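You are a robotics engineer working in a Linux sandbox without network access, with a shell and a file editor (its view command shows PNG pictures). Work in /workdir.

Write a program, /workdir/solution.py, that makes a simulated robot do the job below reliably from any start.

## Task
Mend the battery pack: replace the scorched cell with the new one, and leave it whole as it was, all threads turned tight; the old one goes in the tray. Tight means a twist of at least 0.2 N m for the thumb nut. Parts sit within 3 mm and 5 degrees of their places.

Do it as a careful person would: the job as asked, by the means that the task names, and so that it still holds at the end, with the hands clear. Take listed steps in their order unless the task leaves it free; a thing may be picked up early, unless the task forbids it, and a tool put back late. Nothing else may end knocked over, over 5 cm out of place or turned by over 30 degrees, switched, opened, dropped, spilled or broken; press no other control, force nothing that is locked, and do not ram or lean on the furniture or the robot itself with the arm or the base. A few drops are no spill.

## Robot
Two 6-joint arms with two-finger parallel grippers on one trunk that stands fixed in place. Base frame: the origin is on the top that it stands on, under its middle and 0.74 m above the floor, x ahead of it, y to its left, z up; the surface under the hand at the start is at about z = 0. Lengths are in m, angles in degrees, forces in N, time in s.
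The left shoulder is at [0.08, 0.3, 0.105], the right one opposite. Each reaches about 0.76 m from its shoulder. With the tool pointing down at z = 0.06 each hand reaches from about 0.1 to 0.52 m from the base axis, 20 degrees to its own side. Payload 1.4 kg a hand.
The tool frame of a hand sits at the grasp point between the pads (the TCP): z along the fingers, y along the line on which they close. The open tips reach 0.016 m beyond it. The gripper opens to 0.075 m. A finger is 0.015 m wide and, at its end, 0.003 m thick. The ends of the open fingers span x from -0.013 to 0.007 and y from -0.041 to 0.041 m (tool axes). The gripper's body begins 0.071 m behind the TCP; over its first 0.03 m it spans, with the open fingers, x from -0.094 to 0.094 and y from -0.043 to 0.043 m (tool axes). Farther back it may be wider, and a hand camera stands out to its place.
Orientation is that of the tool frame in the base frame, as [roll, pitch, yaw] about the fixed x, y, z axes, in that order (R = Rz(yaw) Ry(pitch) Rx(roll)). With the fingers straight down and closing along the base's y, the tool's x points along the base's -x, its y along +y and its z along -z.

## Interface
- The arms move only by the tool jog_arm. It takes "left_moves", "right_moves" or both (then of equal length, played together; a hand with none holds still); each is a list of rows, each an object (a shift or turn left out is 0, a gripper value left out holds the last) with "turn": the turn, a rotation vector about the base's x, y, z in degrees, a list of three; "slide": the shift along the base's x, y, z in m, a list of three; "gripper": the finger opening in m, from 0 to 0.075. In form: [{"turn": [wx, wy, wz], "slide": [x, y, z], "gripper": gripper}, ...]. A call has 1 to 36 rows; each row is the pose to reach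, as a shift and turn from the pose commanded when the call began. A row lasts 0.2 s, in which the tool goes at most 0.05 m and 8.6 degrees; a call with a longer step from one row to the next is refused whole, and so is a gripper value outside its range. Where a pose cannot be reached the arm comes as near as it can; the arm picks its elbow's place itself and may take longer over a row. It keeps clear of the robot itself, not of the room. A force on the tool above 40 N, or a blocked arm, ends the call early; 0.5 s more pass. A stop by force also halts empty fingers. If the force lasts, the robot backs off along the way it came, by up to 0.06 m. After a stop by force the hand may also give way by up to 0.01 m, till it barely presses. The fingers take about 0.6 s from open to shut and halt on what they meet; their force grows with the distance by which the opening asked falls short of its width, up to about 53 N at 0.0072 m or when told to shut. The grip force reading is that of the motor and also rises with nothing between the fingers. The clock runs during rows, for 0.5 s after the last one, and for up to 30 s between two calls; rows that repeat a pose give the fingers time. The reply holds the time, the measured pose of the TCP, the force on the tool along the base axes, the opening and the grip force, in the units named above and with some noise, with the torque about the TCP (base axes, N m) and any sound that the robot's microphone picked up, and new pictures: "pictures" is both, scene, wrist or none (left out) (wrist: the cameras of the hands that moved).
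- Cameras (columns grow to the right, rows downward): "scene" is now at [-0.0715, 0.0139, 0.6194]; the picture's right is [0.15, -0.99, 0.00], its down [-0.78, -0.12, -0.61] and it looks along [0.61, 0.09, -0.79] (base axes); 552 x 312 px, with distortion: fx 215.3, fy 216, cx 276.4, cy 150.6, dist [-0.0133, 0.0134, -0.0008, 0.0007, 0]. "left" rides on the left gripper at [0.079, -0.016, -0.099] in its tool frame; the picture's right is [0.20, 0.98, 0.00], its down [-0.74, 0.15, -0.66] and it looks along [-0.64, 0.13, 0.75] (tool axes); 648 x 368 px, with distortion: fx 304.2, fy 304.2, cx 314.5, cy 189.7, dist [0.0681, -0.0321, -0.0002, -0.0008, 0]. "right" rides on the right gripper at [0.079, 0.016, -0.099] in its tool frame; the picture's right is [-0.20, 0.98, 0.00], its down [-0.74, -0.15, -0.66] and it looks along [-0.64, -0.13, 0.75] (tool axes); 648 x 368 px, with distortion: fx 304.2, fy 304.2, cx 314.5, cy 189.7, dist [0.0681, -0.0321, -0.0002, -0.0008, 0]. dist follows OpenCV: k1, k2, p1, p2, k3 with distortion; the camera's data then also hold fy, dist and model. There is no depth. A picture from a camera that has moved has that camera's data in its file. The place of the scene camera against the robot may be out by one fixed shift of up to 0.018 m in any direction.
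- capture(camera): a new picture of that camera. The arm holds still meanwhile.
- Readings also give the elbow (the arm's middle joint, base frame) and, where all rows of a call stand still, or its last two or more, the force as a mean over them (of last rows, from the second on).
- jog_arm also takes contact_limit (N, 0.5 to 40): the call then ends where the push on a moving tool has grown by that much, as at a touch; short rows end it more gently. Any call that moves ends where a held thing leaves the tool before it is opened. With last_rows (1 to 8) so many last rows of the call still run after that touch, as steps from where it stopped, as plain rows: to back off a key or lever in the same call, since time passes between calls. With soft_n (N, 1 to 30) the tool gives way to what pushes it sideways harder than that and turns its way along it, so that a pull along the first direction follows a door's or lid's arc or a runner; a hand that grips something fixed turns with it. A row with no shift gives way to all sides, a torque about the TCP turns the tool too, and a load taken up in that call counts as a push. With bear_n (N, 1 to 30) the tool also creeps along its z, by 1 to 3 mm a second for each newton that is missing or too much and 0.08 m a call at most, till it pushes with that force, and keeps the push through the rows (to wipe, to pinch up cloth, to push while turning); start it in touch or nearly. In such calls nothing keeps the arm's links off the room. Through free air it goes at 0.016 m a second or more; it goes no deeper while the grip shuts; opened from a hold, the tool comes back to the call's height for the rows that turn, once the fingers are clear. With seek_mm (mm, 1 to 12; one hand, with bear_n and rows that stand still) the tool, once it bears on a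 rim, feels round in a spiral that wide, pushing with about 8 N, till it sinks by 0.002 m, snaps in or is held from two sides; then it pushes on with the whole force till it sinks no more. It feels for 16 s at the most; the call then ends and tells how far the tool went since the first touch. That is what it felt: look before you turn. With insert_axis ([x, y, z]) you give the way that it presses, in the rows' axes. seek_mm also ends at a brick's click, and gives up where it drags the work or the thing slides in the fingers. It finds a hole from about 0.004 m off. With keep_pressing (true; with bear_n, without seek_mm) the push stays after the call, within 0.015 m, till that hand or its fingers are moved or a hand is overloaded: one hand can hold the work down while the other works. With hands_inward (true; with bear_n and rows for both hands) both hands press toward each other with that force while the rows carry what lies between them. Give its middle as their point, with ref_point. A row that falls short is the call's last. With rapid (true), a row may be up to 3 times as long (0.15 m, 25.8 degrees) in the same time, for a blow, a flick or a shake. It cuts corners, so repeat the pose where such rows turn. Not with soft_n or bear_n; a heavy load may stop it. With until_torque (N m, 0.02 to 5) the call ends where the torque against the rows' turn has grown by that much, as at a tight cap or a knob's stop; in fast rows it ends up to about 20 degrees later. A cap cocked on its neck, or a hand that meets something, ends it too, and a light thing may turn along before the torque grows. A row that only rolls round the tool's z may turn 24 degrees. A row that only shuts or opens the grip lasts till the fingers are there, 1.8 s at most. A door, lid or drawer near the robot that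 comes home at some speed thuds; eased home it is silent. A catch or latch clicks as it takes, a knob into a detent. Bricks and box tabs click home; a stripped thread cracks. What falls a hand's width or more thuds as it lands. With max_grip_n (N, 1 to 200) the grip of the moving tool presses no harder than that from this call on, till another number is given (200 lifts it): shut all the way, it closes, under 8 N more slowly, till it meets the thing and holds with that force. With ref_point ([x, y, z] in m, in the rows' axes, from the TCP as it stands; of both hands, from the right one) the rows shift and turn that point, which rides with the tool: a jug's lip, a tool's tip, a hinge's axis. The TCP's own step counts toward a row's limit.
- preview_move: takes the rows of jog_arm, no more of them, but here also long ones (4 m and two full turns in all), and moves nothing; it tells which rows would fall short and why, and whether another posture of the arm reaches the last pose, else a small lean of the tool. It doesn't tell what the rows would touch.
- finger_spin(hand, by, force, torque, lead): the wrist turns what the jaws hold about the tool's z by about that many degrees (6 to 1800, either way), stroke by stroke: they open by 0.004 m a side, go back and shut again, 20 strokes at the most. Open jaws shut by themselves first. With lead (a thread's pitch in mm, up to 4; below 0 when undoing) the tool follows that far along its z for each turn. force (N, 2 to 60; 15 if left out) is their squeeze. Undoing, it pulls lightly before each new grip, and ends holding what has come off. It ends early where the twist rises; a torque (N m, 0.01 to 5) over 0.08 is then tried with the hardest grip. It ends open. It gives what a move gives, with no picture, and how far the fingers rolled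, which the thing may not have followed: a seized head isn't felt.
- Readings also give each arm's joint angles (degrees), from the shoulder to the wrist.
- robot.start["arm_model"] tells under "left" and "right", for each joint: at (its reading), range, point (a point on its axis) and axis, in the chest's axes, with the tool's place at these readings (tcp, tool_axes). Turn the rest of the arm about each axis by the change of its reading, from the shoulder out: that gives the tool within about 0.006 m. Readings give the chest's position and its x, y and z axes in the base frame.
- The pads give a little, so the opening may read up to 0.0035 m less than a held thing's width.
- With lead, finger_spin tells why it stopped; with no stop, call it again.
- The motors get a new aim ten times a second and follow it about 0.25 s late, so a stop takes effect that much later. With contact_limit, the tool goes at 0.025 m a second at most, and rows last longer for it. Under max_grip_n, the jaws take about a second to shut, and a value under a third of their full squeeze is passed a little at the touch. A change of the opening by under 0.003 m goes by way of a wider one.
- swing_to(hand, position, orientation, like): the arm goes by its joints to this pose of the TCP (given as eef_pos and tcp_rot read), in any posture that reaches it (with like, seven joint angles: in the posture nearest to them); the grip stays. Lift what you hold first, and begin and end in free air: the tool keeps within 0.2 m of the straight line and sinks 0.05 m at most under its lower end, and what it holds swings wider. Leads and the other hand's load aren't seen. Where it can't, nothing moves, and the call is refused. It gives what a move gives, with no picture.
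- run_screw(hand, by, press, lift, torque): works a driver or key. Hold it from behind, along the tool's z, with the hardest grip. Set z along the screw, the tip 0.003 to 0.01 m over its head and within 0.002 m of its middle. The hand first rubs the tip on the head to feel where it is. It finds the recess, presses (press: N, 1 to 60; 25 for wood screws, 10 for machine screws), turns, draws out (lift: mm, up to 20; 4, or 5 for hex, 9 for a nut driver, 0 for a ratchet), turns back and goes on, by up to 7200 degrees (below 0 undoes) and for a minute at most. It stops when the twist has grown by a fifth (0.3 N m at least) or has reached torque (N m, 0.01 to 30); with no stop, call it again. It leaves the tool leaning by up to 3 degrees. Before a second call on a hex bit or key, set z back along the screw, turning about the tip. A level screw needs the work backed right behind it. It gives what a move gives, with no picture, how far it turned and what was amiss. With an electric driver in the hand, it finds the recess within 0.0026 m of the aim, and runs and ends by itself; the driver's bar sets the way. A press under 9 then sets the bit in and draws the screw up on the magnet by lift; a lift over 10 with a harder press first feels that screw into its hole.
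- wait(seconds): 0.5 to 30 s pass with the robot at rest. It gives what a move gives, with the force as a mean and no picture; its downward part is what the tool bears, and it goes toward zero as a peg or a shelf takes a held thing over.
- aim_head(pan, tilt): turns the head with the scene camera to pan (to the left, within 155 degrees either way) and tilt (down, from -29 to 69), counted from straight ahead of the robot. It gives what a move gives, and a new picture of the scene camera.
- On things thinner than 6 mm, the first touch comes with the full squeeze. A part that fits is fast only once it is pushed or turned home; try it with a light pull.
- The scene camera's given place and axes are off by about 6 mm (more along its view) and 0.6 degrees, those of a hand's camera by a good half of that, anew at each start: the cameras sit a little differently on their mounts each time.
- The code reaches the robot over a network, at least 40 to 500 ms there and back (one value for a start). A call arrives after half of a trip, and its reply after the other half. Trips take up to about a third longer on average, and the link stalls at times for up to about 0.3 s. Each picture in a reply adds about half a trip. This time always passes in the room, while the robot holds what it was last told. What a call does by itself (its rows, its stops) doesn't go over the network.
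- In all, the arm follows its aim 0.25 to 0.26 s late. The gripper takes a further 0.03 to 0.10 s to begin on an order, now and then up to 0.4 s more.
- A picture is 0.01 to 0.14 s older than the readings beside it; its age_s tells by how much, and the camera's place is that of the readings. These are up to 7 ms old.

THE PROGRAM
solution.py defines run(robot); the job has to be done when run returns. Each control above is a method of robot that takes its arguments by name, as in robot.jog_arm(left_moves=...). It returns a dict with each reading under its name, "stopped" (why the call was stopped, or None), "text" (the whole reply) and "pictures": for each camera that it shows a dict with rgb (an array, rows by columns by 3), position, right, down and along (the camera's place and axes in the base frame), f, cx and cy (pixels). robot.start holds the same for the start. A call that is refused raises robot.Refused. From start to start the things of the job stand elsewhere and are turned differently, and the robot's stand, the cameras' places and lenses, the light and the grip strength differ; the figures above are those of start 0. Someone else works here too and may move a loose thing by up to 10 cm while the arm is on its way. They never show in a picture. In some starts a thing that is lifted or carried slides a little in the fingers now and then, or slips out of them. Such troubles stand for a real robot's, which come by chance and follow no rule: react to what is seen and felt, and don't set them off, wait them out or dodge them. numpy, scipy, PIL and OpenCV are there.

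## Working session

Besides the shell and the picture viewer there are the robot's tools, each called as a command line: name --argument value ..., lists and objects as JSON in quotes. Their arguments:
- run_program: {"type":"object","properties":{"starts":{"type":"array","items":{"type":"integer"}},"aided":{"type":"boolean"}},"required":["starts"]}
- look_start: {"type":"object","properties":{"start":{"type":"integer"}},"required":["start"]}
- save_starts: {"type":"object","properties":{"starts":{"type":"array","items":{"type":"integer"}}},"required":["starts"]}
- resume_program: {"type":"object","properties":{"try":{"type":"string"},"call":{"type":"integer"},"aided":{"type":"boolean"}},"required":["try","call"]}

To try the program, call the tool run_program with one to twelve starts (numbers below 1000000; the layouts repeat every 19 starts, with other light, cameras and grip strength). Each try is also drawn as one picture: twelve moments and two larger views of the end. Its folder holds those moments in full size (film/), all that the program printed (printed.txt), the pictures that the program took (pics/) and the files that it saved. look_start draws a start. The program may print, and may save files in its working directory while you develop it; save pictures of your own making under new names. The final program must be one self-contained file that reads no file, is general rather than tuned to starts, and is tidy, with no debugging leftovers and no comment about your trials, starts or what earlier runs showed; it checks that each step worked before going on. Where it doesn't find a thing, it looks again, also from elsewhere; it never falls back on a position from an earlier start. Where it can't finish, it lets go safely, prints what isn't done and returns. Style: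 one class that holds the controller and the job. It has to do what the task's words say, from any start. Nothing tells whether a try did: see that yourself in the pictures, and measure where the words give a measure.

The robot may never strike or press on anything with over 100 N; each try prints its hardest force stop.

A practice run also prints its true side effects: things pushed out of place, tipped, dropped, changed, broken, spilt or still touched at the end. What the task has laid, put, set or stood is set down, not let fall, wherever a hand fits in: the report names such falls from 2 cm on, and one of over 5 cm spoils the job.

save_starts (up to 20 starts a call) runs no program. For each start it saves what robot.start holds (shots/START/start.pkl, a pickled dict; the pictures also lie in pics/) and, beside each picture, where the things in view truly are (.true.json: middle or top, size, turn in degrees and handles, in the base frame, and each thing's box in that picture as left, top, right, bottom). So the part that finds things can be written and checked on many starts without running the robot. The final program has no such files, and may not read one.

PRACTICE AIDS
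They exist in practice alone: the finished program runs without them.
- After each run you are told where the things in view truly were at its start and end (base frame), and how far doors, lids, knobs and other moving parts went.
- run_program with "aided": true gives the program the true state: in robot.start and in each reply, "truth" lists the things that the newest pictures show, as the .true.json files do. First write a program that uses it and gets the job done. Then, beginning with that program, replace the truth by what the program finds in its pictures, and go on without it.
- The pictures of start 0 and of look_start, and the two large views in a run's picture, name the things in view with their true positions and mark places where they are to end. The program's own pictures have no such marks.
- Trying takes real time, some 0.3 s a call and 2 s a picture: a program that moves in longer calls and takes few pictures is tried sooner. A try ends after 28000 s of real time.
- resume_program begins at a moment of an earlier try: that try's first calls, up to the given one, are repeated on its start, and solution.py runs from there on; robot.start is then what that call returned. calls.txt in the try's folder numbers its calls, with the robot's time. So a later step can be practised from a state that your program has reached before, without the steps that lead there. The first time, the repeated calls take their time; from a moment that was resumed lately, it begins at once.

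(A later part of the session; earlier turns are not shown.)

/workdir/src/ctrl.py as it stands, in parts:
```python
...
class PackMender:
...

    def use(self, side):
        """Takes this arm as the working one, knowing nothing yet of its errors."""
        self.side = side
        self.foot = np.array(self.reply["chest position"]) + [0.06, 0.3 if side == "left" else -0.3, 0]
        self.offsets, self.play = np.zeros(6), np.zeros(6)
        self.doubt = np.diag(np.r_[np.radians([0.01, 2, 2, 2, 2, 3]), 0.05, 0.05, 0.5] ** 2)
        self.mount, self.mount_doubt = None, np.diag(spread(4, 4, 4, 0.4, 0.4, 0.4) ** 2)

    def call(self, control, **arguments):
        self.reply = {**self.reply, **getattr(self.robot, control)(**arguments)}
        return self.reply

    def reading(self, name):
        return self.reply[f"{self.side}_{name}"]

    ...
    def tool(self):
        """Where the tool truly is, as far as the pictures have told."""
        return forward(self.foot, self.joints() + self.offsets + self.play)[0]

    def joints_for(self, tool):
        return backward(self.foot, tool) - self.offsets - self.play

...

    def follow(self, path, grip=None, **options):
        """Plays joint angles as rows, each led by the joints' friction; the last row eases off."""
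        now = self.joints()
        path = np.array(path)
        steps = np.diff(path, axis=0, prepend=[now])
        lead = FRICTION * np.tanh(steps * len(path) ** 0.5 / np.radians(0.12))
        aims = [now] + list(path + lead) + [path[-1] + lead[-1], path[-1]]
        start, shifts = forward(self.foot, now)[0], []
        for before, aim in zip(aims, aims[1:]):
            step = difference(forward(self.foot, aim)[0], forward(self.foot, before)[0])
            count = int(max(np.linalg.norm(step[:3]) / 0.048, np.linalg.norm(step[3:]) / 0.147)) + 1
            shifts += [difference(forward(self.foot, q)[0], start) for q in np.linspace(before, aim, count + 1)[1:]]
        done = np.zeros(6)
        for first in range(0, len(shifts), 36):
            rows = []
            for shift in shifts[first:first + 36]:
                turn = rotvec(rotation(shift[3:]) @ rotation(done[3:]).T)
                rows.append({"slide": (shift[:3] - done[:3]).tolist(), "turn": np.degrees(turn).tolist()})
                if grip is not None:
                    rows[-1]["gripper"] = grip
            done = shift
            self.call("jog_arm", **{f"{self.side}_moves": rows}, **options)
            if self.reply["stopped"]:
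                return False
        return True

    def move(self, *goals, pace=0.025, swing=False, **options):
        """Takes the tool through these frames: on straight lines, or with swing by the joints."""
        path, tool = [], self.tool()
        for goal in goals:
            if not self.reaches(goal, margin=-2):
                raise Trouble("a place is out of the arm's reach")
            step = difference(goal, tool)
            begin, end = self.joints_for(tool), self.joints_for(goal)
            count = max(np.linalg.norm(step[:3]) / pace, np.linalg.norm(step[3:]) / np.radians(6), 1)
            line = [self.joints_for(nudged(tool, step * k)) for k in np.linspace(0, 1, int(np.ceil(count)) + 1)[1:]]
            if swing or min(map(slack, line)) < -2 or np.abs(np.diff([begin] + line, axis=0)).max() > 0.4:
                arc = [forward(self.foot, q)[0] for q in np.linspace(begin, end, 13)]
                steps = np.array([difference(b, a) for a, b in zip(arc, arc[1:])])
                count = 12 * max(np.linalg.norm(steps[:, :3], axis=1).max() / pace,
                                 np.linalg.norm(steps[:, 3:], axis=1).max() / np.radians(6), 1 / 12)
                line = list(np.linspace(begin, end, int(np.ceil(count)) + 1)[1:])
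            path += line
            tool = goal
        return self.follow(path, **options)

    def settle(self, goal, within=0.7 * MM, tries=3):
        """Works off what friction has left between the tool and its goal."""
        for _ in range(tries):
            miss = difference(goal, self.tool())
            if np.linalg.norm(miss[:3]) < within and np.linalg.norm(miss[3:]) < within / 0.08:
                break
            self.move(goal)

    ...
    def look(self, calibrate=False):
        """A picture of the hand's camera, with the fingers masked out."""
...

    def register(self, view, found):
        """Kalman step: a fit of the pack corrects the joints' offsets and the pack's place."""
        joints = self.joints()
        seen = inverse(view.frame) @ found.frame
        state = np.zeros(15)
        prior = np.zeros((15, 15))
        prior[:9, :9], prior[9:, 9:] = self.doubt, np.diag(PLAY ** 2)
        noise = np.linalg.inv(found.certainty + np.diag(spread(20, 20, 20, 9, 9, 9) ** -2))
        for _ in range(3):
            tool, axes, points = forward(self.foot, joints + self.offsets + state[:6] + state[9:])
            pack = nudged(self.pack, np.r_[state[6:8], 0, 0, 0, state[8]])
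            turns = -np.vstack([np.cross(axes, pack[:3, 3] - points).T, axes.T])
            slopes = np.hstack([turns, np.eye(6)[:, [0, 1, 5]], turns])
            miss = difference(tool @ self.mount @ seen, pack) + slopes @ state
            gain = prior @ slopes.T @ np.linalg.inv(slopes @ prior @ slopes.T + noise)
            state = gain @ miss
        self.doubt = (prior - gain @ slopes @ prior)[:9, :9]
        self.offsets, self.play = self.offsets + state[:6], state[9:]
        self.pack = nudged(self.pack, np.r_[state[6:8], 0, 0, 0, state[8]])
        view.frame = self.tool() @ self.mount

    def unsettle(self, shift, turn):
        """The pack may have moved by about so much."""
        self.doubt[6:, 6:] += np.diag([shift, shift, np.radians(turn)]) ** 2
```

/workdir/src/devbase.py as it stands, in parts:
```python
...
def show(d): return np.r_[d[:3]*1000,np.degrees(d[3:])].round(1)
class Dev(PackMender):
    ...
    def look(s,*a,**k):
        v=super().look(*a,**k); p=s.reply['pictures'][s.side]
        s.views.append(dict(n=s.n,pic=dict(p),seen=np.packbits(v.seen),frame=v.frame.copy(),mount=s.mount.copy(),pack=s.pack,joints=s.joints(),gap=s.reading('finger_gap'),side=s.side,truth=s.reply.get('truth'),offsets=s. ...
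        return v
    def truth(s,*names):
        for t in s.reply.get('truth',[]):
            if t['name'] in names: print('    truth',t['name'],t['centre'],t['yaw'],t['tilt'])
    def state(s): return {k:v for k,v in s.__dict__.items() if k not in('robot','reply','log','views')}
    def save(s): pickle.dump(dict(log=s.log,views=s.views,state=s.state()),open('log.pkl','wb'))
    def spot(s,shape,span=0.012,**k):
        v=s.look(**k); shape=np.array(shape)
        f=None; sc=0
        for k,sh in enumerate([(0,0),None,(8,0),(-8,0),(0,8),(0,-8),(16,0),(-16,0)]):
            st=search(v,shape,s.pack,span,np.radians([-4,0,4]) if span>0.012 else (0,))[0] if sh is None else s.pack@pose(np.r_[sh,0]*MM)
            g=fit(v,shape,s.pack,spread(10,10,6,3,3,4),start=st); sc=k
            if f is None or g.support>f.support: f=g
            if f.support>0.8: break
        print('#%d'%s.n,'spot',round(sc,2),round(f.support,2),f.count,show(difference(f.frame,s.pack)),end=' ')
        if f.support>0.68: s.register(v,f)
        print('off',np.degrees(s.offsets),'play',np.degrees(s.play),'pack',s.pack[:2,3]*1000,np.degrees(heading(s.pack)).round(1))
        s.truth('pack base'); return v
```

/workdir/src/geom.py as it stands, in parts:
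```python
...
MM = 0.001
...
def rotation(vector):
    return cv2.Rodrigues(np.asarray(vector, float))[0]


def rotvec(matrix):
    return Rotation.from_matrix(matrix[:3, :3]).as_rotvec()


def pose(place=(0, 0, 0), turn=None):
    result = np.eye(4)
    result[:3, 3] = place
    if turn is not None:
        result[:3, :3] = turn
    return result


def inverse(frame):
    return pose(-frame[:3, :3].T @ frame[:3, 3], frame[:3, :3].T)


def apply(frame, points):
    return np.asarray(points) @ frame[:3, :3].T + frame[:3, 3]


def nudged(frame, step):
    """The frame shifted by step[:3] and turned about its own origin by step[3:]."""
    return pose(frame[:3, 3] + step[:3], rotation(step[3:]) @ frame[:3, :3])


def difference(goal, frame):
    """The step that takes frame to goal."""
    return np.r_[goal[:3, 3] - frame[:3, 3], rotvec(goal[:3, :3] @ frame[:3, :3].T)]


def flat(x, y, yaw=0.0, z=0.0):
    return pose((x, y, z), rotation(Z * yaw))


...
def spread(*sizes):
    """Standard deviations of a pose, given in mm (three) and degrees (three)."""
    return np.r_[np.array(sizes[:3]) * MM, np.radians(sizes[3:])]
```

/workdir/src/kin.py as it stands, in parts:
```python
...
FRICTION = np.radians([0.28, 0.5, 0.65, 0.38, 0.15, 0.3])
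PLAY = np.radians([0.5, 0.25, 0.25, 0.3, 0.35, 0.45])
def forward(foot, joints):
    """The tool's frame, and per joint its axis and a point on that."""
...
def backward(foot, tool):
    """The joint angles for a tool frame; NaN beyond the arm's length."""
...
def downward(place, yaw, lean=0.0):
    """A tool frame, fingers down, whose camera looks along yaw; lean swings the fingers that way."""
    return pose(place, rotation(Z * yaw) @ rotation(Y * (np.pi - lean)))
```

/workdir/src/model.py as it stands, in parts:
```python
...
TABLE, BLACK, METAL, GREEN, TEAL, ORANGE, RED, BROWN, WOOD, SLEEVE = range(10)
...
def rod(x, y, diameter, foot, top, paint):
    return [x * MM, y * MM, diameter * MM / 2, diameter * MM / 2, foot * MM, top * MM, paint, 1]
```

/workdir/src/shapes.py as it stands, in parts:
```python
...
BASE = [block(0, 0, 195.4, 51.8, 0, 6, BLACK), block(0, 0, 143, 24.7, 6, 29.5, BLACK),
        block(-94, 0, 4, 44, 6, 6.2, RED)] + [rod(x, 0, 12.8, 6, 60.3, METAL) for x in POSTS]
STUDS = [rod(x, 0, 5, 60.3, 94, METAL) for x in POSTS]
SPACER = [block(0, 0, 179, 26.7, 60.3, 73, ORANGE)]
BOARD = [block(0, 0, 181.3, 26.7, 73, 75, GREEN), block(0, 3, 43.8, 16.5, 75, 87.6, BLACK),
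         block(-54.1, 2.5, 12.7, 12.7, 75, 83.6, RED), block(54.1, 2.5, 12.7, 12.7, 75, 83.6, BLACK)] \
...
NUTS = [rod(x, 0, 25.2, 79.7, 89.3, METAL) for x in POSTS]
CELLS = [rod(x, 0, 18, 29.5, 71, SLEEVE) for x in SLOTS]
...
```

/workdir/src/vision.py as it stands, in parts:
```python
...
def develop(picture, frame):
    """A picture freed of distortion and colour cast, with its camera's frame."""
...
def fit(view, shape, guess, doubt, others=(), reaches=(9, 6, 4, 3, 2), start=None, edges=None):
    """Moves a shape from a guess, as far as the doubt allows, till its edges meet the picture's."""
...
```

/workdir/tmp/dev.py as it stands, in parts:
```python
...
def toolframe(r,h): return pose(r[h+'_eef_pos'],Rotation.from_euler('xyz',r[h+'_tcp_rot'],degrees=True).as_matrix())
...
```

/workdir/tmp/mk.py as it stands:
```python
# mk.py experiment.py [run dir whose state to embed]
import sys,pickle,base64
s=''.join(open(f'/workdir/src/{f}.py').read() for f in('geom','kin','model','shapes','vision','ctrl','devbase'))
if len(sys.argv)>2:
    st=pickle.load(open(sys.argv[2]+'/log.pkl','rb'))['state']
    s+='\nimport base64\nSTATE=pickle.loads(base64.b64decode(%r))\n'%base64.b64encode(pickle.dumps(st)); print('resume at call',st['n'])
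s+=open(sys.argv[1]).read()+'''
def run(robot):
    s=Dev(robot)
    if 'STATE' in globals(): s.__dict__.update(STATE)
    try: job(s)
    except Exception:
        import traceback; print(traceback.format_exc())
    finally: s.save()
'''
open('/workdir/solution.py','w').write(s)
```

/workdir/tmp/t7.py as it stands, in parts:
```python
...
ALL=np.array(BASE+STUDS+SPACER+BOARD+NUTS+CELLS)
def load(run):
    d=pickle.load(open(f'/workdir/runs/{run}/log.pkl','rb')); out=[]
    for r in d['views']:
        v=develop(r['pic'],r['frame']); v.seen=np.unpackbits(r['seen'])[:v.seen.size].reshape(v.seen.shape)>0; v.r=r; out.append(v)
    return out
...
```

run_program --starts '[16,10]' --aided true

```text
start 16: the program ran to its end; ended at 177 s after 62 calls; force stops 0; side effects: none; picture: runs/008_start16/film.png
truly, at the start (base frame, m): pack base middle [0.293, -0.233, 0.047], turned -94.0 degrees; cell middle [0.297, -0.176, 0.038], turned -94.0 degrees; cell middle [0.295, -0.199, 0.038], turned -94.0 degrees; cell middle [0.294, -0.222, 0.038], turned -94.0 degrees; cell middle [0.427, -0.178, 0.033], turned 152.0 degrees; cell middle [0.291, -0.268, 0.038], turned -94.0 degrees; cell middle [0.289, -0.291, 0.038], turned -94.0 degrees; cell spacer middle [0.293, -0.233, 0.067], turned -94.0 degrees; contact board middle [0.293, -0.233, 0.081], turned -94.0 degrees; thumb nut middle [0.299, -0.151, 0.083], turned -94.0 degrees; thumb nut middle [0.288, -0.315, 0.083], turned -94.0 degrees; scorched cell middle [0.292, -0.245, 0.038], turned -94.0 degrees; pack scrap top [0.339, 0.057, 0.004], turned -45.0 degrees; tray middle [0.339, 0.057, 0.018], turned -45.0 degrees; cell holder middle [0.205, 0.007, 0.012], turned -45.0 degrees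; leaflet middle [0.703, -0.17, 0.133], turned -53.0 degrees
truly, at the end (base frame, m): pack base middle [0.295, -0.234, 0.047], turned -95.0 degrees; cell middle [0.3, -0.176, 0.039], turned -95.0 degrees; cell middle [0.298, -0.199, 0.039], turned -94.0 degrees; cell middle [0.296, -0.222, 0.039], turned -94.0 degrees; cell middle [0.427, -0.178, 0.033], turned 152.0 degrees; cell middle [0.293, -0.268, 0.039], turned -94.0 degrees; cell middle [0.291, -0.291, 0.038], turned -95.0 degrees; cell spacer middle [0.295, -0.234, 0.068], turned -95.0 degrees; contact board middle [0.295, -0.234, 0.081], turned -95.0 degrees; thumb nut middle [0.302, -0.152, 0.088], turned 52.0 degrees; thumb nut middle [0.289, -0.315, 0.083], turned -95.0 degrees; scorched cell middle [0.294, -0.245, 0.039], turned -94.0 degrees; pack scrap top [0.339, 0.057, 0.004], turned -45.0 degrees; tray middle [0.339, 0.057, 0.018], turned -45.0 degrees; cell holder middle [0.205, 0.007, 0.012], turned -45.0 degrees; leaflet middle [0.703, -0.17, 0.133], turned -53.0 degrees
    truth pack base [0.295, -0.234, 0.047] -94.0 0
    truth thumb nut [0.301, -0.152, 0.086] -42.0 0
    truth thumb nut [0.289, -0.316, 0.083] -94.0 0
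#46 t=132 back tool [ 291.1 -157.3  107. ] F [0.2, 0.6, -0.3] [-0.03, 0.01, -0.02] gap 0.0339 0.2
#47 spot 0 0.84 333 [-0.4  1.2 -0.6  0.5  0.2 -0.4] off [-0.   -0.15  1.12  1.59 -0.53 -3.44] play [ 0.2   0.    0.07 -0.06 -0.41 -0.05] pack [ 284.47 -238.72] -94.6
    truth pack base [0.295, -0.234, 0.047] -94.0 0
#48 move miss [0.  0.  0.2 0.1 0.1 0.2]
#48 t=134 at tool [ 291.1 -157.   101.3] F [-0.6, 0.6, 0.3] [-0.04, -0.04, -0.01] gap 0.0339 0.0
#49 t=136 gripped tool [ 291.2 -157.1  101.3] F [0.2, 1.0, 0.2] [-0.03, 0.03, -0.02] gap 0.0242 19.1
#50 t=144 turned tool [ 291.7 -155.9  103.4] F [0.9, -0.7, -0.3] [0.11, -0.08, 0.0] gap 0.0242 18.8
real 18.437692165374756
#52 spot 0 0.88 457 [ 1.6  0.4  1.  -0.2 -0.4  0.1] off [-0.   -0.16  1.14  1.59 -0.52 -3.43] play [-0.07  0.05  0.08 -0.    0.02 -0.  ] pack [ 284.42 -238.27] -94.9
    truth pack base [0.295, -0.234, 0.047] -95.0 0
    truth thumb nut [0.302, -0.152, 0.087] -174.0 0
    truth thumb nut [0.289, -0.315, 0.083] -95.0 0
#53 t=154 back tool [ 291.1 -155.9  108.5] F [1.5, 0.6, 0.6] [-0.01, 0.01, 0.06] gap 0.0339 0.0
#54 spot 0 0.85 338 [-0.4  0.7 -0.4  0.2  0.2 -0.3] off [-0.   -0.14  1.13  1.59 -0.54 -3.48] play [ 0.05  0.    0.06  0.02 -0.23 -0.09] pack [ 284.64 -238.26] -94.9
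    truth pack base [0.295, -0.234, 0.047] -95.0 0
#55 move miss [-0.1  0.9  1.   0.1 -0.   0.3]
#56 move miss [-0.3  0.1 -1.2  0.1  0.1  0.1]
#56 t=157 at tool [ 291.9 -156.6  102.7] F [1.7, 1.2, 1.1] [-0.06, 0.0, 0.0] gap 0.0339 0.0
#57 t=159 gripped tool [ 291.7 -156.5  102.6] F [0.3, 0.3, 0.6] [-0.02, 0.04, 0.02] gap 0.0238 18.3
#58 t=166 turned tool [ 291.8 -156.7  104. ] F [0.2, 0.6, 2.1] [0.06, -0.06, -0.05] gap 0.0238 18.0
real 17.48568820953369
#60 spot 0 0.87 449 [ 1.  -0.8  1.1 -0.2 -0.1  0.4] off [-0.   -0.14  1.14  1.57 -0.54 -3.46] play [-0.02  0.06  0.11 -0.16  0.01  0.06] pack [ 285.16 -238.04] -94.8
    truth pack base [0.295, -0.234, 0.047] -95.0 0
    truth thumb nut [0.302, -0.152, 0.088] 52.0 0
    truth thumb nut [0.289, -0.315, 0.083] -95.0 0
#61 t=176 back tool [ 291.3 -155.2  106.1] F [1.5, -0.1, 0.3] [0.02, 0.06, 0.02] gap 0.034 0.0
#62 spot 0 0.86 332 [-0.4  1.2 -0.6  0.3  0.1 -0.2] off [-0.   -0.11  1.12  1.57 -0.56 -3.45] play [ 0.    0.04  0.03 -0.02 -0.24 -0.06] pack [ 285.12 -238.02] -94.8
    truth pack base [0.295, -0.234, 0.047] -95.0 0

start 10: the program ran to its end; ended at 184 s after 62 calls; force stops 0; side effects: none; picture: runs/008_start10/film.png
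truly, at the start (base frame, m): pack base middle [0.3, -0.205, 0.047], turned -38.0 degrees; cell middle [0.424, -0.147, 0.033], turned 142.0 degrees; cell spacer middle [0.3, -0.205, 0.067], turned -38.0 degrees; contact board middle [0.3, -0.205, 0.081], turned -38.0 degrees; thumb nut middle [0.236, -0.154, 0.083], turned -38.0 degrees; thumb nut middle [0.364, -0.256, 0.083], turned -38.0 degrees; pack scrap top [0.396, -0.014, 0.004], turned -59.0 degrees; tray middle [0.396, -0.014, 0.018], turned -59.0 degrees; cell holder middle [0.17, 0.042, 0.012], turned -45.0 degrees; leaflet middle [0.669, -0.017, 0.133], turned -48.0 degrees
truly, at the end (base frame, m): pack base middle [0.302, -0.205, 0.047], turned -38.0 degrees; cell middle [0.257, -0.169, 0.039], turned -38.0 degrees; cell middle [0.275, -0.184, 0.039], turned -38.0 degrees; cell middle [0.293, -0.198, 0.039], turned -38.0 degrees; cell middle [0.424, -0.147, 0.033], turned 142.0 degrees; cell middle [0.329, -0.226, 0.039], turned -38.0 degrees; cell middle [0.348, -0.241, 0.038], turned -38.0 degrees; cell spacer middle [0.302, -0.205, 0.068], turned -38.0 degrees; contact board middle [0.303, -0.205, 0.081], turned -38.0 degrees; thumb nut middle [0.238, -0.154, 0.088], turned 142.0 degrees; thumb nut middle [0.367, -0.256, 0.083], turned -38.0 degrees; scorched cell middle [0.311, -0.212, 0.039], turned -38.0 degrees; pack scrap top [0.396, -0.014, 0.004], turned -59.0 degrees; cell holder middle [0.17, 0.042, 0.012], turned -45.0 degrees; tray middle [0.396, -0.014, 0.018], turned -59.0 degrees; leaflet middle [0.669, -0.017, 0.133], turned -48.0 degrees
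mb nut [0.238, -0.154, 0.086] 40.0 0
    truth thumb nut [0.366, -0.256, 0.083] -38.0 0
#45 t=136 back tool [ 218.9 -155.8  107.4] F [-0.5, -0.9, -0.5] [-0.01, 0.02, 0.06] gap 0.0341 0.0
#46 spot 0 0.81 562 [-1.5 -0.  -1.4  0.1  0.4  0. ] off [-0.    0.    1.3   3.63 -0.42  1.91] play [ 0.09  0.02 -0.02  0.   -0.3   0.09] pack [ 283.79 -207.38] -38.5
    truth pack base [0.302, -0.205, 0.047] -38.0 0
#47 move miss [ 1.6  1.2  2.5  0.4  0.  -0. ]
#48 move miss [-1.4 -1.2 -1.5 -0.2  0.4  0. ]
#48 t=140 at tool [ 221.  -155.1  103. ] F [-1.0, -0.3, -0.6] [0.0, -0.01, -0.01] gap 0.0341 0.0
#49 t=143 gripped tool [ 219.8 -154.8  103. ] F [0.0, -0.9, 0.2] [-0.02, 0.01, 0.02] gap 0.0242 15.8
#50 t=150 turned tool [ 222.  -155.8  105.1] F [0.5, -0.1, 1.5] [-0.04, -0.01, 0.02] gap 0.024 15.9
real 24.26165270805359
#52 spot 0 0.98 427 [ 2.4 -0.1  1.8 -0.  -0.6 -0.5] off [-0.    0.01  1.31  3.64 -0.41  1.91] play [ 0.04  0.09  0.09  0.12  0.08 -0.03] pack [ 283.78 -207.54] -38.9
    truth pack base [0.302, -0.205, 0.047] -39.0 0
    truth thumb nut [0.238, -0.154, 0.087] -89.0 0
    truth thumb nut [0.367, -0.256, 0.083] -39.0 0
#53 t=160 back tool [ 217.6 -156.9  106.3] F [1.5, -0.2, -0.3] [0.04, 0.0, 0.03] gap 0.0342 0.1
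#54 spot 0 0.83 594 [-2.5  1.8 -1.3  0.1  0.4  0.4] off [-0.    0.03  1.29  3.64 -0.43  1.93] play [-0.14  0.01 -0.03  0.04 -0.22  0.07] pack [ 283.72 -207.19] -38.8
    truth pack base [0.302, -0.205, 0.047] -39.0 0
#55 move miss [ 0.3  0.7  0.1  0.4  0.3 -0.2]
#56 move miss [-0.1  0.2  0.5 -0.1 -0.2 -0.1]
#56 t=164 at tool [ 220.  -155.9  102. ] F [-0.1, 1.3, -0.8] [-0.06, -0.04, -0.05] gap 0.0342 0.1
#57 t=166 gripped tool [ 220.2 -155.6  102.2] F [0.1, -0.7, 0.4] [-0.04, 0.01, 0.07] gap 0.0236 16.1
#58 t=174 turned tool [ 221.8 -156.1  104.4] F [0.2, -1.0, -0.7] [0.11, -0.03, -0.06] gap 0.0236 16.1
real 23.17875599861145
#60 spot 0 0.98 455 [ 2.6 -0.7  1.9 -0.3 -0.8  0.1] off [-0.    0.02  1.3   3.65 -0.41  1.92] play [-0.09  0.05  0.03  0.14  0.25  0.01] pack [ 283.31 -206.9 ] -38.6
    truth pack base [0.302, -0.205, 0.047] -38.0 0
    truth thumb nut [0.238, -0.154, 0.088] 142.0 0
    truth thumb nut [0.367, -0.256, 0.083] -38.0 0
#61 t=183 back tool [ 217.6 -155.8  108.7] F [-1.8, -1.4, -2.5] [0.01, -0.06, 0.05] gap 0.0334 0.0
#62 spot 0 0.81 579 [-2.1  1.  -1.   0.3  0.5  0.1] off [-0.   -0.01  1.32  3.66 -0.43  1.95] play [ 0.04 -0.02 -0.04 -0.   -0.25  0.15] pack [ 283.42 -207.09] -38.5
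    truth pack base [0.302, -0.205, 0.047] -38.0 0
```

```bash
cd /workdir && grep -E "thumb nut \[0.(30|23|299)|turned|real" runs/008_start16/printed.txt runs/008_start10/printed.txt | cut -c1-190; ls runs/008_start16/pics | grep png | tr '\n' ' '
```

```text
runs/008_start16/printed.txt:#11 t=29 turned tool [ 290.5 -154.3  101.8] F [0.8, 0.8, -0.1] [0.03, -0.03, -0.02] gap 0.0236 18.8
runs/008_start16/printed.txt:real 29.5480694770813
runs/008_start16/printed.txt:    truth thumb nut [0.299, -0.151, 0.084] 133.0 0
runs/008_start16/printed.txt:#19 t=53 turned tool [ 288.7 -156.1   99.1] F [-0.6, -1.3, -0.3] [0.16, -0.08, -0.03] gap 0.0241 18.7
runs/008_start16/printed.txt:real 29.665934801101685
runs/008_start16/printed.txt:#27 t=76 turned tool [ 287.9 -156.5  101.6] F [-1.5, 0.2, 1.2] [0.14, -0.08, -0.07] gap 0.0235 18.2
runs/008_start16/printed.txt:real 33.48681712150574
runs/008_start16/printed.txt:    truth thumb nut [0.299, -0.152, 0.085] -134.0 0
runs/008_start16/printed.txt:#35 t=99 turned tool [ 289.9 -156.6  104.5] F [-0.4, -0.1, 3.4] [0.02, 0.01, -0.1] gap 0.0241 18.4
runs/008_start16/printed.txt:real 26.747761487960815
runs/008_start16/printed.txt:#43 t=122 turned tool [ 290.8 -157.1  101.8] F [-3.6, -2.0, 0.3] [0.09, 0.0, -0.01] gap 0.0236 17.4
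runs/008_start16/printed.txt:real 25.64451503753662
runs/008_start16/printed.txt:    truth thumb nut [0.301, -0.152, 0.086] -42.0 0
runs/008_start16/printed.txt:#50 t=144 turned tool [ 291.7 -155.9  103.4] F [0.9, -0.7, -0.3] [0.11, -0.08, 0.0] gap 0.0242 18.8
runs/008_start16/printed.txt:real 18.437692165374756
runs/008_start16/printed.txt:    truth thumb nut [0.302, -0.152, 0.087] -174.0 0
runs/008_start16/printed.txt:#58 t=166 turned tool [ 291.8 -156.7  104. ] F [0.2, 0.6, 2.1] [0.06, -0.06, -0.05] gap 0.0238 18.0
runs/008_start16/printed.txt:real 17.48568820953369
runs/008_start16/printed.txt:    truth thumb nut [0.302, -0.152, 0.088] 52.0 0
runs/008_start10/printed.txt:#11 t=29 turned tool [ 219.3 -153.3   98.8] F [-0.3, -2.8, -0.4] [0.12, 0.04, -0.03] gap 0.024 16.2
runs/008_start10/printed.txt:real 32.985958099365234
runs/008_start10/printed.txt:    truth thumb nut [0.237, -0.154, 0.084] -166.0 0
runs/008_start10/printed.txt:#18 t=52 turned tool [ 221.  -154.3  100.6] F [1.2, 1.3, 0.1] [0.14, -0.07, 0.02] gap 0.0242 16.4
runs/008_start10/printed.txt:real 37.30043649673462
runs/008_start10/printed.txt:    truth thumb nut [0.237, -0.153, 0.084] 65.0 0
runs/008_start10/printed.txt:#26 t=78 turned tool [ 221.4 -153.9  102.3] F [0.8, -1.2, 0.5] [0.04, 0.05, -0.05] gap 0.0233 16.2
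runs/008_start10/printed.txt:real 37.996164083480835
runs/008_start10/printed.txt:    truth thumb nut [0.238, -0.153, 0.085] -66.0 0
runs/008_start10/printed.txt:#34 t=101 turned tool [ 220.4 -155.4  101.1] F [-2.1, -2.7, -3.2] [0.04, -0.02, 0.0] gap 0.024 16.5
runs/008_start10/printed.txt:real 30.014266967773438
runs/008_start10/printed.txt:    truth thumb nut [0.238, -0.154, 0.086] 168.0 0
runs/008_start10/printed.txt:#42 t=126 turned tool [ 220.7 -155.8  102.1] F [1.0, -0.4, -0.6] [0.02, -0.06, -0.03] gap 0.0239 16.7
runs/008_start10/printed.txt:real 20.377943515777588
runs/008_start10/printed.txt:    truth thumb nut [0.238, -0.154, 0.086] 40.0 0
runs/008_start10/printed.txt:#50 t=150 turned tool [ 222.  -155.8  105.1] F [0.5, -0.1, 1.5] [-0.04, -0.01, 0.02] gap 0.024 15.9
runs/008_start10/printed.txt:real 24.26165270805359
runs/008_start10/printed.txt:    truth thumb nut [0.238, -0.154, 0.087] -89.0 0
runs/008_start10/printed.txt:#58 t=174 turned tool [ 221.8 -156.1  104.4] F [0.2, -1.0, -0.7] [0.11, -0.03, -0.06] gap 0.0236 16.1
runs/008_start10/printed.txt:real 23.17875599861145
runs/008_start10/printed.txt:    truth thumb nut [0.238, -0.154, 0.088] 142.0 0
000_left.png 000_right.png 000_scene.png 001_right.png 003_right.png 006_right.png 009_right.png 017_right.png 020_right.png 028_right.png 031_right.png 039_right.png 042_right.png 050_right.png 053_right.png 060_right.png 063_right.png 069_right.png 072_right.png 079_right.png 082_right.png 
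```

```bash
cd /workdir && cat tmp/t5.py | head -60; python3 - <<'E'
import pickle
d=pickle.load(open('/workdir/runs/004_start16/log.pkl','rb'))
print(type(d), len(d))
E
```

```text
exec(open('/workdir/tmp/dev.py').read())
L=pickle.load(open('runs/004_start16/log.pkl','rb'))
V=np.array([[[-40,-1.4,-24],[-2.9,0.1,15.7],[6.6,0,16],[6.6,-2.8,16],[6.6,-7,-11.2],[6,-23.3,-47]],
            [[-40,1.4,-24],[-2.9,0,15.7],[7,0,16],[7,2.8,16],[7.1,7.9,-10.7],[6.5,25.9,-52.3]]])
CAM=pose([0.0789,0.0163,-0.0992],Rotation.from_matrix(np.array([[-0.2035,0.979,0.001],[-0.7383,-0.1527,-0.6569],[-0.643,-0.134,0.754]]).T).as_matrix())
SEG=[(0,1,30),(1,2,5),(3,4,16),(4,5,24)]
def edges(V,gap,m=1):
    P=[];W=[];C=[]
    for f,s in enumerate((-1,1)):
        for a,b,n in SEG:
            t=np.linspace(.12,.88,n)[:,None]; A,B=V[f,a]*MM,V[f,b]*MM
            P.append((A+t*(B-A)+[0,s*gap/2,0])*[1,m,1]); W.append(np.tile((B-A)/np.linalg.norm(B-A)*[1,m,1]*-s*m,(n,1)))
    P=np.vstack(P)
    return Record(points=P,ways=np.vstack(W),paints=np.array([[TABLE],[BLACK]]).repeat(len(P),1))
T=pose([.0044,.0022,-.0049])
views=[(develop(L[i][2]['pictures']['right'],CAM),L[i][2]['right_finger_gap']) for i in (2,14,10,53,54,55)]
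V0=V.copy()
for it,reach in enumerate((6,4,3,2,2)):
    H=np.diag(np.tile([1/1.0**2,1/1.0**2,1/1.0**2],12)); g=H@(V0-V).ravel()
    for v,gap in views:
        e=edges(V,gap); px,ac=normals(v,apply(T,e.points),e.ways); off,sure=match(v,px,ac,e.paints,reach)
        Jm=np.stack([((project(v,apply(T,edges(V+0.01*d.reshape(V.shape),gap).points))-px)*ac).sum(1)/0.01 for d in np.eye(V.size)],1)
        w=sure*(np.abs(off)<reach-.5)/0.5**2
        H+=Jm.T@(w[:,None]*Jm); g+=Jm.T@(w*off)
        if it==4: print(gap,(sure>.15).mean().round(2),np.median(np.abs(off[sure>.15])).round(2))
    V=V+np.linalg.solve(H,g).reshape(V.shape)
print(V.round(1).tolist())
res=[];ims=[]
for s in range(19):
    r=pickle.load(open(f'shots/{s}/start.pkl','rb'))
    for h,m in(('right',1),('left',-1)):
        p=r['pictures'][h]; v=develop(p,inverse(toolframe(r,h))@camframe(p)); e=edges(V,r[h+'_finger_gap'],m)
        f=fit(v,None,np.eye(4),spread(4,4,4,.4,.4,.4),edges=e,reaches=(26,18,12,8,5,3,2,2))
        d=show(difference(f.frame,np.eye(4))); res.append(np.r_[d,f.support]); print(s,h,d,round(f.support,2),end='   ' if m==1 else '\n')
        if f.support<0.7: ims.append(draw(v,[f],0.8))
res=np.array(res);ok=res[:,6]>.6;print(res[ok].mean(0),res[ok].std(0))
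if ims: grid(ims[:6],3)
print('joint')
G=[[(v,g,1) for v,g in views]]; Ts=[T]
for s in range(19):
    r=pickle.load(open(f'shots/{s}/start.pkl','rb'))
    for h,m in(('right',1),('left',-1)):
        if s==16 and m==1: continue
        p=r['pictures'][h]; v=develop(p,inverse(toolframe(r,h))@camframe(p)); G.append([(v,r[h+'_finger_gap'],m)])
        Ts.append(fit(v,None,np.eye(4),spread(4,4,4,.4,.4,.4),edges=edges(V,r[h+'_finger_gap'],m),reaches=(26,18,12,8,5,3,2,2)).frame)
n=V.size
for it in range(6):
    N=n+6*len(G); H=np.zeros((N,N)); g=np.zeros(N)
    H[:n,:n]=np.eye(n)/3**2; g[:n]=(V0-V).ravel()/3**2
    for k in range(5):
        for c,sg in((0,1),(1,-1),(2,1)):
            a=np.zeros(N); a[k*3+c]=1; a[18+k*3+c]=-sg; w=1/(0.1 if k in(2,3) else 0.5)**2
            H+=w*np.outer(a,a); g-=w*a*(a[:n]@V.ravel())
    for k,grp in enumerate(G):
        ix=np.r_[:n,n+6*k:n+6*k+6]; B=np.diag(spread(2.7,2.7,2.7,.25,.25,.25)**-2); H[np.ix_(ix[n:],ix[n:])]+=B; g[ix[n:]]+=B@difference(np.eye(4),Ts[k])
        for v,gap,m in grp:
            e=edges(V,gap,m); T=Ts[k]; px,ac=normals(v,apply(T,e.points),e.ways); off,sure=match(v,px,ac,e.paints,2)
            Jm=np.stack([((project(v,apply(T,edges(V+0.01*d.reshape(V.shape),gap,m).points))-px)*ac).sum(1)/0.01 for d in np.eye(V.size)]+[((project(v,apply(nudged(T,1e-5*d),e.points))-px)*ac).sum(1)/1e-5 for d in np.eye(6)],1)
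            w=sure*(np.abs(off)<1.2)/0.8**2
            H[np.ix_(ix,ix)]+=Jm.T@(w[:,None]*Jm); g[ix]+=Jm.T@(w*off)
<class 'list'> 62
```

```bash
cd /workdir && cat > tmp/t8.py <<'E'
exec(open('/workdir/tmp/t7.py').read().split("if __name__")[0])
import os
from scipy.optimize import least_squares
foot=np.array([0.06,-0.3,0.105])
L=pickle.load(open('runs/004_start16/log.pkl','rb'))
st=pickle.load(open('runs/008_start16/log.pkl','rb'))['state']; mount=st['mount']
P=flat(0.293,-0.233,np.radians(-94))
if not os.path.exists('tmp/d16.pkl'):
    data=[]
    for i,e in enumerate(L):
        r=e[2]
        if 'right' not in r.get('pictures',{}) or 'right_eef_pos' not in r: continue
        q=backward(foot,toolframe(r,'right')); v=develop(r['pictures']['right'],forward(foot,q+np.radians([0,2,-1.5,1.7,-0.3,-3.5]))[0]@mount)
        best=None
        for dx,dy in ((0,0),(8,0),(-8,0),(0,8),(0,-8)):
            f=fit(v,ALL,P,spread(15,15,6,4,4,5),start=nudged(P,np.r_[dx,dy,0,0,0,0]*MM))
            if best is None or f.support>best.support: best=f
            if best.support>0.8: break
        print(i,round(best.support,2),best.count)
        if best.support>0.65 and best.count>250: data.append((q,inverse(v.frame)@best.frame,best.certainty))
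    for run,k in (('006_start16',6),('008_start16',4)):
        for v in load(run)[1:k]:
            best=None
            for dx,dy in ((0,0),(8,0),(-8,0),(0,8),(0,-8)):
                f=fit(v,ALL,v.r['pack'],spread(15,15,6,4,4,5),start=nudged(v.r['pack'],np.r_[dx,dy,0,0,0,0]*MM))
                if best is None or f.support>best.support: best=f
                if best.support>0.8: break
            data.append((v.r['joints'],inverse(v.frame)@best.frame,best.certainty))
    pickle.dump(data,open('tmp/d16.pkl','wb'))
data=pickle.load(open('tmp/d16.pkl','rb')); print(len(data))
def model(x,q,kind):
    o=np.radians(x[:6]); sh=np.zeros(3)
    if 'shift' in kind: sh=x[6:9]*MM
    if 'z' in kind: sh=x[8]*MM*Z
    if 'sag' in kind:
        t,ax,pts=forward(foot,q); c=(pts[-1]+t[:3,3])/2
        tq=np.array([np.cross(c-p,-Z)@a for a,p in zip(ax,pts)]); o=o+np.radians(tq*np.r_[0,x[9:14]]*10)
    t=forward(foot+sh,q+o)[0]
    return t@nudged(np.eye(4),np.r_[x[14:17]*MM,np.radians(x[17:20])]*('tool' in kind))
for kind in (['off'],['off','free'],['free','z'],['shift'],['sag'],['sag','free'],['tool'],['tool','free'],['shift','sag','tool']):
    def res(x,raw=False):
        PP=nudged(P,np.r_[x[20:22]*MM,0,0,0,np.radians(x[22])])
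        r=np.array([difference(PP@inverse(seen)@inverse(mount),model(x,q,kind)) for q,seen,c in data])
        if raw: return r
        return np.r_[(r/spread(1,1,1,.3,.3,.3)).ravel(),x[:20]/20,x[20:]/(30 if 'free' in kind else 0.3)]
    s=least_squares(res,np.zeros(23)); r=res(s.x,True)
    print(kind,'cost',round(s.cost),'rms',show(np.sqrt((r**2).mean(0))),'\n    x',s.x.round(1))
    if kind==['off','free']:
        for (q,_,_),e in zip(data,r): print('      ',np.degrees(q).round(),show(e))
E
python3 tmp/t8.py
```

```text
0 0.0 0
2 0.89 757
3 0.82 716
4 0.88 945
5 0.92 863
6 0.88 739
7 0.88 571
8 0.89 440
10 0.8 400
11 0.69 610
12 0.43 514
13 0.62 678
14 0.57 609
53 0.88 815
54 0.88 816
55 0.89 826
56 0.89 826
59 0.83 110
61 0.92 686
22
['off'] cost 80 rms [0.68 2.11 0.87 0.25 0.11 0.1 ] 
    x [ 0.2  1.7 -1.1  1.6 -0.3 -4.   0.   0.  -0.   0.   0.   0.   0.  -0.   0.   0.  -0.   0.  -0.  -0.  -0.8 -0.4  0.6]
['off', 'free'] cost 21 rms [0.42 0.57 0.65 0.24 0.12 0.1 ] 
    x [  0.2  -0.5   1.2   1.6  -0.3  -3.8   0.    0.    0.   -0.    0.   -0.    0.    0.    0.    0.   -0.   -0.    0.    0.  -11.   -3.4   0.4]
       [13.  4. 95. 81.  0. 16.] [ 0.08 -0.66  0.26  0.09 -0.02 -0.01]
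       [ 15.  -3. 101.  82.   0.  18.] [-0.11 -0.75  0.23  0.08 -0.01 -0.12]
       [ 13.   2. 103.  75.   0.  17.] [-0.11  0.64  0.69  0.13  0.04  0.14]
       [27.  9. 96. 75.  1. 30.] [ 1.11 -0.32 -0.33 -0.29 -0.09 -0.13]
       [ -3.   1. 105.  75.   0.   1.] [ 0.84  0.44  0.08  0.39 -0.11  0.15]
       [ 22.   1. 100.  79.   0. -34.] [ 0.13 -0.42 -0.08  0.11 -0.3  -0.08]
       [ 30.   1. 100.  79.   0. -55.] [ 0.04 -0.6  -1.06  0.26  0.06 -0.19]
       [ -1.  -8. 108.  79.  -0.  82.] [-0.46  0.19  0.52  0.07 -0.05  0.22]
       [ 18. -11. 111.  80.   0.  23.] [-0.12 -0.26  0.28 -0.04 -0.2  -0.18]
       [13.  3. 98. 80. -0. 17.] [-0.34  0.79  0.42  0.08 -0.06  0.02]
       [13.  3. 98. 80. -0. 17.] [-0.27  0.61  0.47  0.06 -0.04  0.01]
       [13.  3. 98. 79. -0. 17.] [-0.02  0.62  0.33  0.05  0.06  0.01]
       [13.  3. 98. 79. -0. 17.] [ 0.07  0.84  0.38  0.05 -0.04  0.01]
       [33. 15. 85. 81.  0. 32.] [-0.39  0.96 -1.72 -0.58  0.11  0.04]
       [ 13.   0. 101.  79.   0.  17.] [ 0.23 -0.24  0.11  0.09 -0.12 -0.03]
       [ 28.   4.  97.  76.   0. -24.] [-0.31 -0.68 -0.31 -0.08 -0.08  0.04]
       [ -8.  -7. 108.  77.  -0.  59.] [-0.84  0.4   1.49  0.17 -0.32  0.1 ]
       [27.  8. 96. 73.  1. 35.] [ 0.25 -0.36 -0.59 -0.48  0.11 -0.04]
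       [27.  8. 99. 70.  1. 35.] [ 0.07  0.27 -0.5  -0.42  0.02  0.11]
       [ 16.   3. 100.  77.   0.   0.] [ 0.44 -0.26  0.14  0.07 -0.08 -0.09]
       [ 27.  -6. 109.  75.   0. -70.] [-0.48 -0.58 -0.25  0.28 -0.02  0.  ]
       [ 23.  -2. 107.  73.   0. 105.] [ 0.21 -0.64 -0.75 -0.28  0.12  0.06]
['free', 'z'] cost 20 rms [0.36 0.57 0.65 0.25 0.12 0.1 ] 
    x [  0.2  -0.5  -0.    2.8  -0.3  -3.7   0.    0.   -5.5  -0.   -0.   -0.   -0.   -0.   -0.   -0.    0.   -0.   -0.   -0.  -11.1  -3.4   0.4]
['shift'] cost 20 rms [0.36 0.57 0.65 0.24 0.12 0.1 ] 
    x [-0.2 -0.5 -0.   2.8 -0.3 -3.7 10.6  4.9 -5.4 -0.  -0.  -0.  -0.   0.  -0.   0.  -0.   0.   0.   0.  -0.  -0.   0. ]
['sag'] cost 75 rms [0.7  2.02 0.69 0.29 0.12 0.1 ] 
    x [ 0.2  1.9 -4.2  1.5 -0.3 -4.  -0.   0.  -0.  -0.1  1.3 -0.7 -0.6  2.8  0.  -0.  -0.   0.   0.  -0.  -0.8 -0.4  0.6]
['sag', 'free'] cost 14 rms [0.39 0.53 0.43 0.19 0.12 0.1 ] 
    x [  0.2  -2.3   1.1   1.6  -0.3  -3.7  -0.   -0.   -0.    0.6   0.2   0.3   0.5   2.4  -0.   -0.    0.    0.    0.    0.  -12.4  -3.8   0.3]
['tool'] cost 72 rms [0.85 1.89 0.91 0.22 0.13 0.1 ] 
    x [-0.   1.8 -0.1  0.6 -0.1 -2.4  0.  -0.   0.   0.  -0.   0.   0.   0.   0.9 -0.7 -4.7  0.2 -0.1 -1.9 -0.7 -0.4  0.7]
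['tool', 'free'] cost 19 rms [0.43 0.56 0.6  0.21 0.14 0.1 ] 
    x [  0.1  -0.4   0.8   2.   -0.2  -2.3   0.   -0.   -0.   -0.    0.    0.   -0.    0.    0.1  -1.    1.5   0.1  -0.2  -1.5 -10.9  -3.3   0.4]
['shift', 'sag', 'tool'] cost 13 rms [0.29 0.47 0.41 0.17 0.13 0.1 ] 
    x [-0.3 -2.  -0.8  3.  -0.2 -2.3 11.3  5.1 -9.7  0.5  0.3  1.5  2.4  2.6  1.6 -1.  -3.2  0.1  0.3 -1.5 -0.  -0.   0. ]
```

```bash
cd /workdir
python3 - <<'E'
p='/workdir/src/ctrl.py'; s=open(p).read()
a=s.index('    def use(self, side):'); b=s.index('    def call(self')
s=s[:a]+'''    def use(self, side):
        """Takes this arm as the working one, knowing nothing yet of its errors."""
        self.side = side
        self.foot = np.array(self.reply["chest position"]) + [0.06, 0.3 if side == "left" else -0.3, 0]
        self.offsets, self.play, self.shift = np.zeros(6), np.zeros(6), np.zeros(3)
        tool, axes, points = forward(self.foot, self.joints())
        ties = np.eye(12)
        ties[6:9, :6] = -np.cross(axes, tool[:3, 3] - points).T
        sizes = np.r_[np.radians([0.01, 0.8, 0.8, 3, 2, 3]), 0.002, 0.002, 0.002, 0.05, 0.05, 0.5]
        self.doubt = ties @ np.diag(sizes ** 2) @ ties.T
        self.mount, self.mount_doubt = None, np.diag(spread(4, 4, 4, 0.4, 0.4, 0.4) ** 2)

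'''+s[b:]
s=s.replace("return forward(self.foot, self.joints() + self.offsets + self.play)[0]","return self.tool_at(self.joints())\n\n    def tool_at(self, joints):\n        return forward(self.foot + self.shift, joints + self.offsets + self.play)[0]")
s=s.replace("return backward(self.foot, tool) - self.offsets - self.play","return backward(self.foot + self.shift, tool) - self.offsets - self.play")
a=s.index('    def follow(self'); b=s.index('    def move(self')
s=s[:a]+'''    def follow(self, *parts, grip=None, **options):
        """Plays paths of joint angles, each led by the joints' friction, and openings between them."""
        last = aim = self.joints()
        start, rows = forward(self.foot, last)[0], []
        longest = np.array([0.048, 0.147]) * (3 if options.get("rapid") else 1)
        for part in parts:
            if np.isscalar(part):
                rows.append((rows[-1][0] if rows else np.zeros(6), part))
                continue
            path = np.array(part)
            steps = np.diff(path, axis=0, prepend=[last])
            lead = FRICTION * np.tanh(steps * len(path) ** 0.5 / np.radians(0.12))
            for goal in list(path + lead) + [path[-1] + lead[-1], path[-1]]:
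                step = difference(forward(self.foot, goal)[0], forward(self.foot, aim)[0])
                count = int((np.linalg.norm(step.reshape(2, 3), axis=1) / longest).max()) + 1
                rows += [(difference(forward(self.foot, joints)[0], start), grip)
                         for joints in np.linspace(aim, goal, count + 1)[1:]]
                aim, grip = goal, None
            last = path[-1]
        done = np.zeros(6)
        for first in range(0, len(rows), 36):
            moves = []
            for shift, opening in rows[first:first + 36]:
                turn = rotvec(rotation(shift[3:]) @ rotation(done[3:]).T)
                moves.append({"slide": (shift[:3] - done[:3]).tolist(), "turn": np.degrees(turn).tolist()})
                if opening is not None:
                    moves[-1]["gripper"] = opening
            done = shift
            self.call("jog_arm", **{f"{self.side}_moves": moves}, **options)
            if self.reply["stopped"]:
                return False
        return True

'''+s[b:]
a=s.index('    def register(self')
s=s[:a]+'''    def register(self, view, found):
        """Kalman step: a fit of the pack corrects the arm's errors and the pack's place."""
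        joints = self.joints() + self.offsets
        seen = inverse(view.frame) @ found.frame
        level = np.eye(6)[:, [0, 1, 5]]
        state = np.zeros(18)
        prior = np.zeros((18, 18))
        prior[:12, :12], prior[12:, 12:] = self.doubt, np.diag(PLAY ** 2)
        noise = np.linalg.inv(found.certainty + np.diag(spread(20, 20, 20, 9, 9, 9) ** -2))
        for _ in range(3):
            tool, axes, points = forward(self.foot + self.shift + state[6:9], joints + state[:6] + state[12:])
            pack = nudged(self.pack, level @ state[9:12])
            turns = -np.vstack([np.cross(axes, pack[:3, 3] - points).T, axes.T])
            slopes = np.hstack([turns, -np.eye(6, 3), level, turns])
            miss = difference(tool @ self.mount @ seen, pack) + slopes @ state
            gain = prior @ slopes.T @ np.linalg.inv(slopes @ prior @ slopes.T + noise)
            state = gain @ miss
        self.doubt = (prior - gain @ slopes @ prior)[:12, :12]
        self.offsets, self.shift, self.play = self.offsets + state[:6], self.shift + state[6:9], state[12:]
        self.pack = nudged(self.pack, level @ state[9:12])
        view.frame = self.tool() @ self.mount

    def unsettle(self, shift, turn):
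        """The pack may have moved by about so much."""
        self.doubt[9:, 9:] += np.diag([shift, shift, np.radians(turn)]) ** 2

    def over(self, place, roll):
        """The tool pointing down at a place, with the arm's last joint at this angle."""
        yaw = np.arctan2(*(place - self.foot)[1::-1]) - roll
        for _ in range(4):
            yaw += np.nan_to_num(self.joints_for(downward(place, yaw))[5] - roll)
        return downward(place, yaw)
'''
open(p,'w').write(s)
p='/workdir/src/devbase.py'; s=open(p).read()
s=s.replace("'play',np.degrees(s.play),","'sh',s.shift*1000,'play',np.degrees(s.play),").replace("        s.truth('pack base'); return v","        s.found=f; return v").replace("'log','views')}","'log','views','found')}").replace("offsets=s.offsets.copy()","offsets=s.offsets.copy(),shift=s.shift.copy(),play=s.play.copy()")
open(p,'w').write(s)
E
cat > tmp/e3.py <<'E'
def job(s):
    T={t['name']:t for t in s.reply['truth']}; p=T['pack base']
    s.pack=flat(*p['centre'][:2],np.radians(p['yaw'])); N=12 if p['yaw']<-60 else 16
    REST=BASE+STUDS+SPACER+BOARD+CELLS; ALL=REST+NUTS
    at=lambda x,y,z,roll: s.over(apply(s.pack,np.array([x,y,z])*MM),np.radians(roll))
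    s.look(calibrate=True)
    s.move(at(0,0,130,0),swing=True); s.spot(ALL,0.03,calibrate=True)
    s.move(at(0,0,130,-70),swing=True); s.spot(ALL)
    s.move(at(-82,0,112,110),swing=True,grip=0.034); s.spot(ALL)
    rise=0; g=at(-82,0,98.5,110); s.move(g); s.settle(g,tries=1); s.grip(0.0225)
    u=np.cumsum(np.minimum(np.minimum(np.arange(1,N+1),np.arange(N,0,-1)),3.0)); u/=u[-1]
    for k in range(32):
        t0=time.time(); lift=max(0,6-rise)
        turn=[s.joints_for(at(-82,0,98.5+rise+0.66*w,110-220*w)) for w in u]
        back=[s.joints_for(at(-82,0,98.5+rise+0.66+lift*min(1,4*w,6*(1-w)),-110+220*w)) for w in u]
        if rise>=15:
            s.follow(turn,rapid=True); s.move(nudged(s.tool(),np.r_[0,0,0.008,0,0,0])); s.look(); s.st('pulled'); s.truth('thumb nut','pack base')
            nuts=[t for t in s.reply['truth'] if t['name']=='thumb nut']; b=[t for t in s.reply['truth'] if t['name']=='pack base'][0]
            if b['tilt']==0 and b['foot_top_z'][0]<0.0015 and max(t['foot_top_z'][0] for t in nuts)>0.076+rise*MM+0.004: print('FREE'); break
            s.move(at(-82,0,98.5+rise+0.66,-110)); s.follow(0.036,back,0.0225,rapid=True)
        else: s.follow(turn,0.036,back,0.0225,rapid=True)
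        s.st('cycle %d real %.0f miss %s'%(k,time.time()-t0,show(difference(at(-82,0,98.5+rise+0.66,110),s.tool()))))
        rise+=0.66; s.unsettle(0.001,0.7)
        s.spot(REST+[NUTS[1],rod(-82,0,25.2,79.7+rise,89.3+rise,METAL)])
        print('   rise',round(rise,1),[(t['centre'],t['yaw'],t['tilt']) for t in s.reply['truth'] if t['name'] in('thumb nut','pack base')])
        if s.reading('grasp_force')<5: break
E
python3 tmp/mk.py tmp/e3.py
```

```text
(no output)
```

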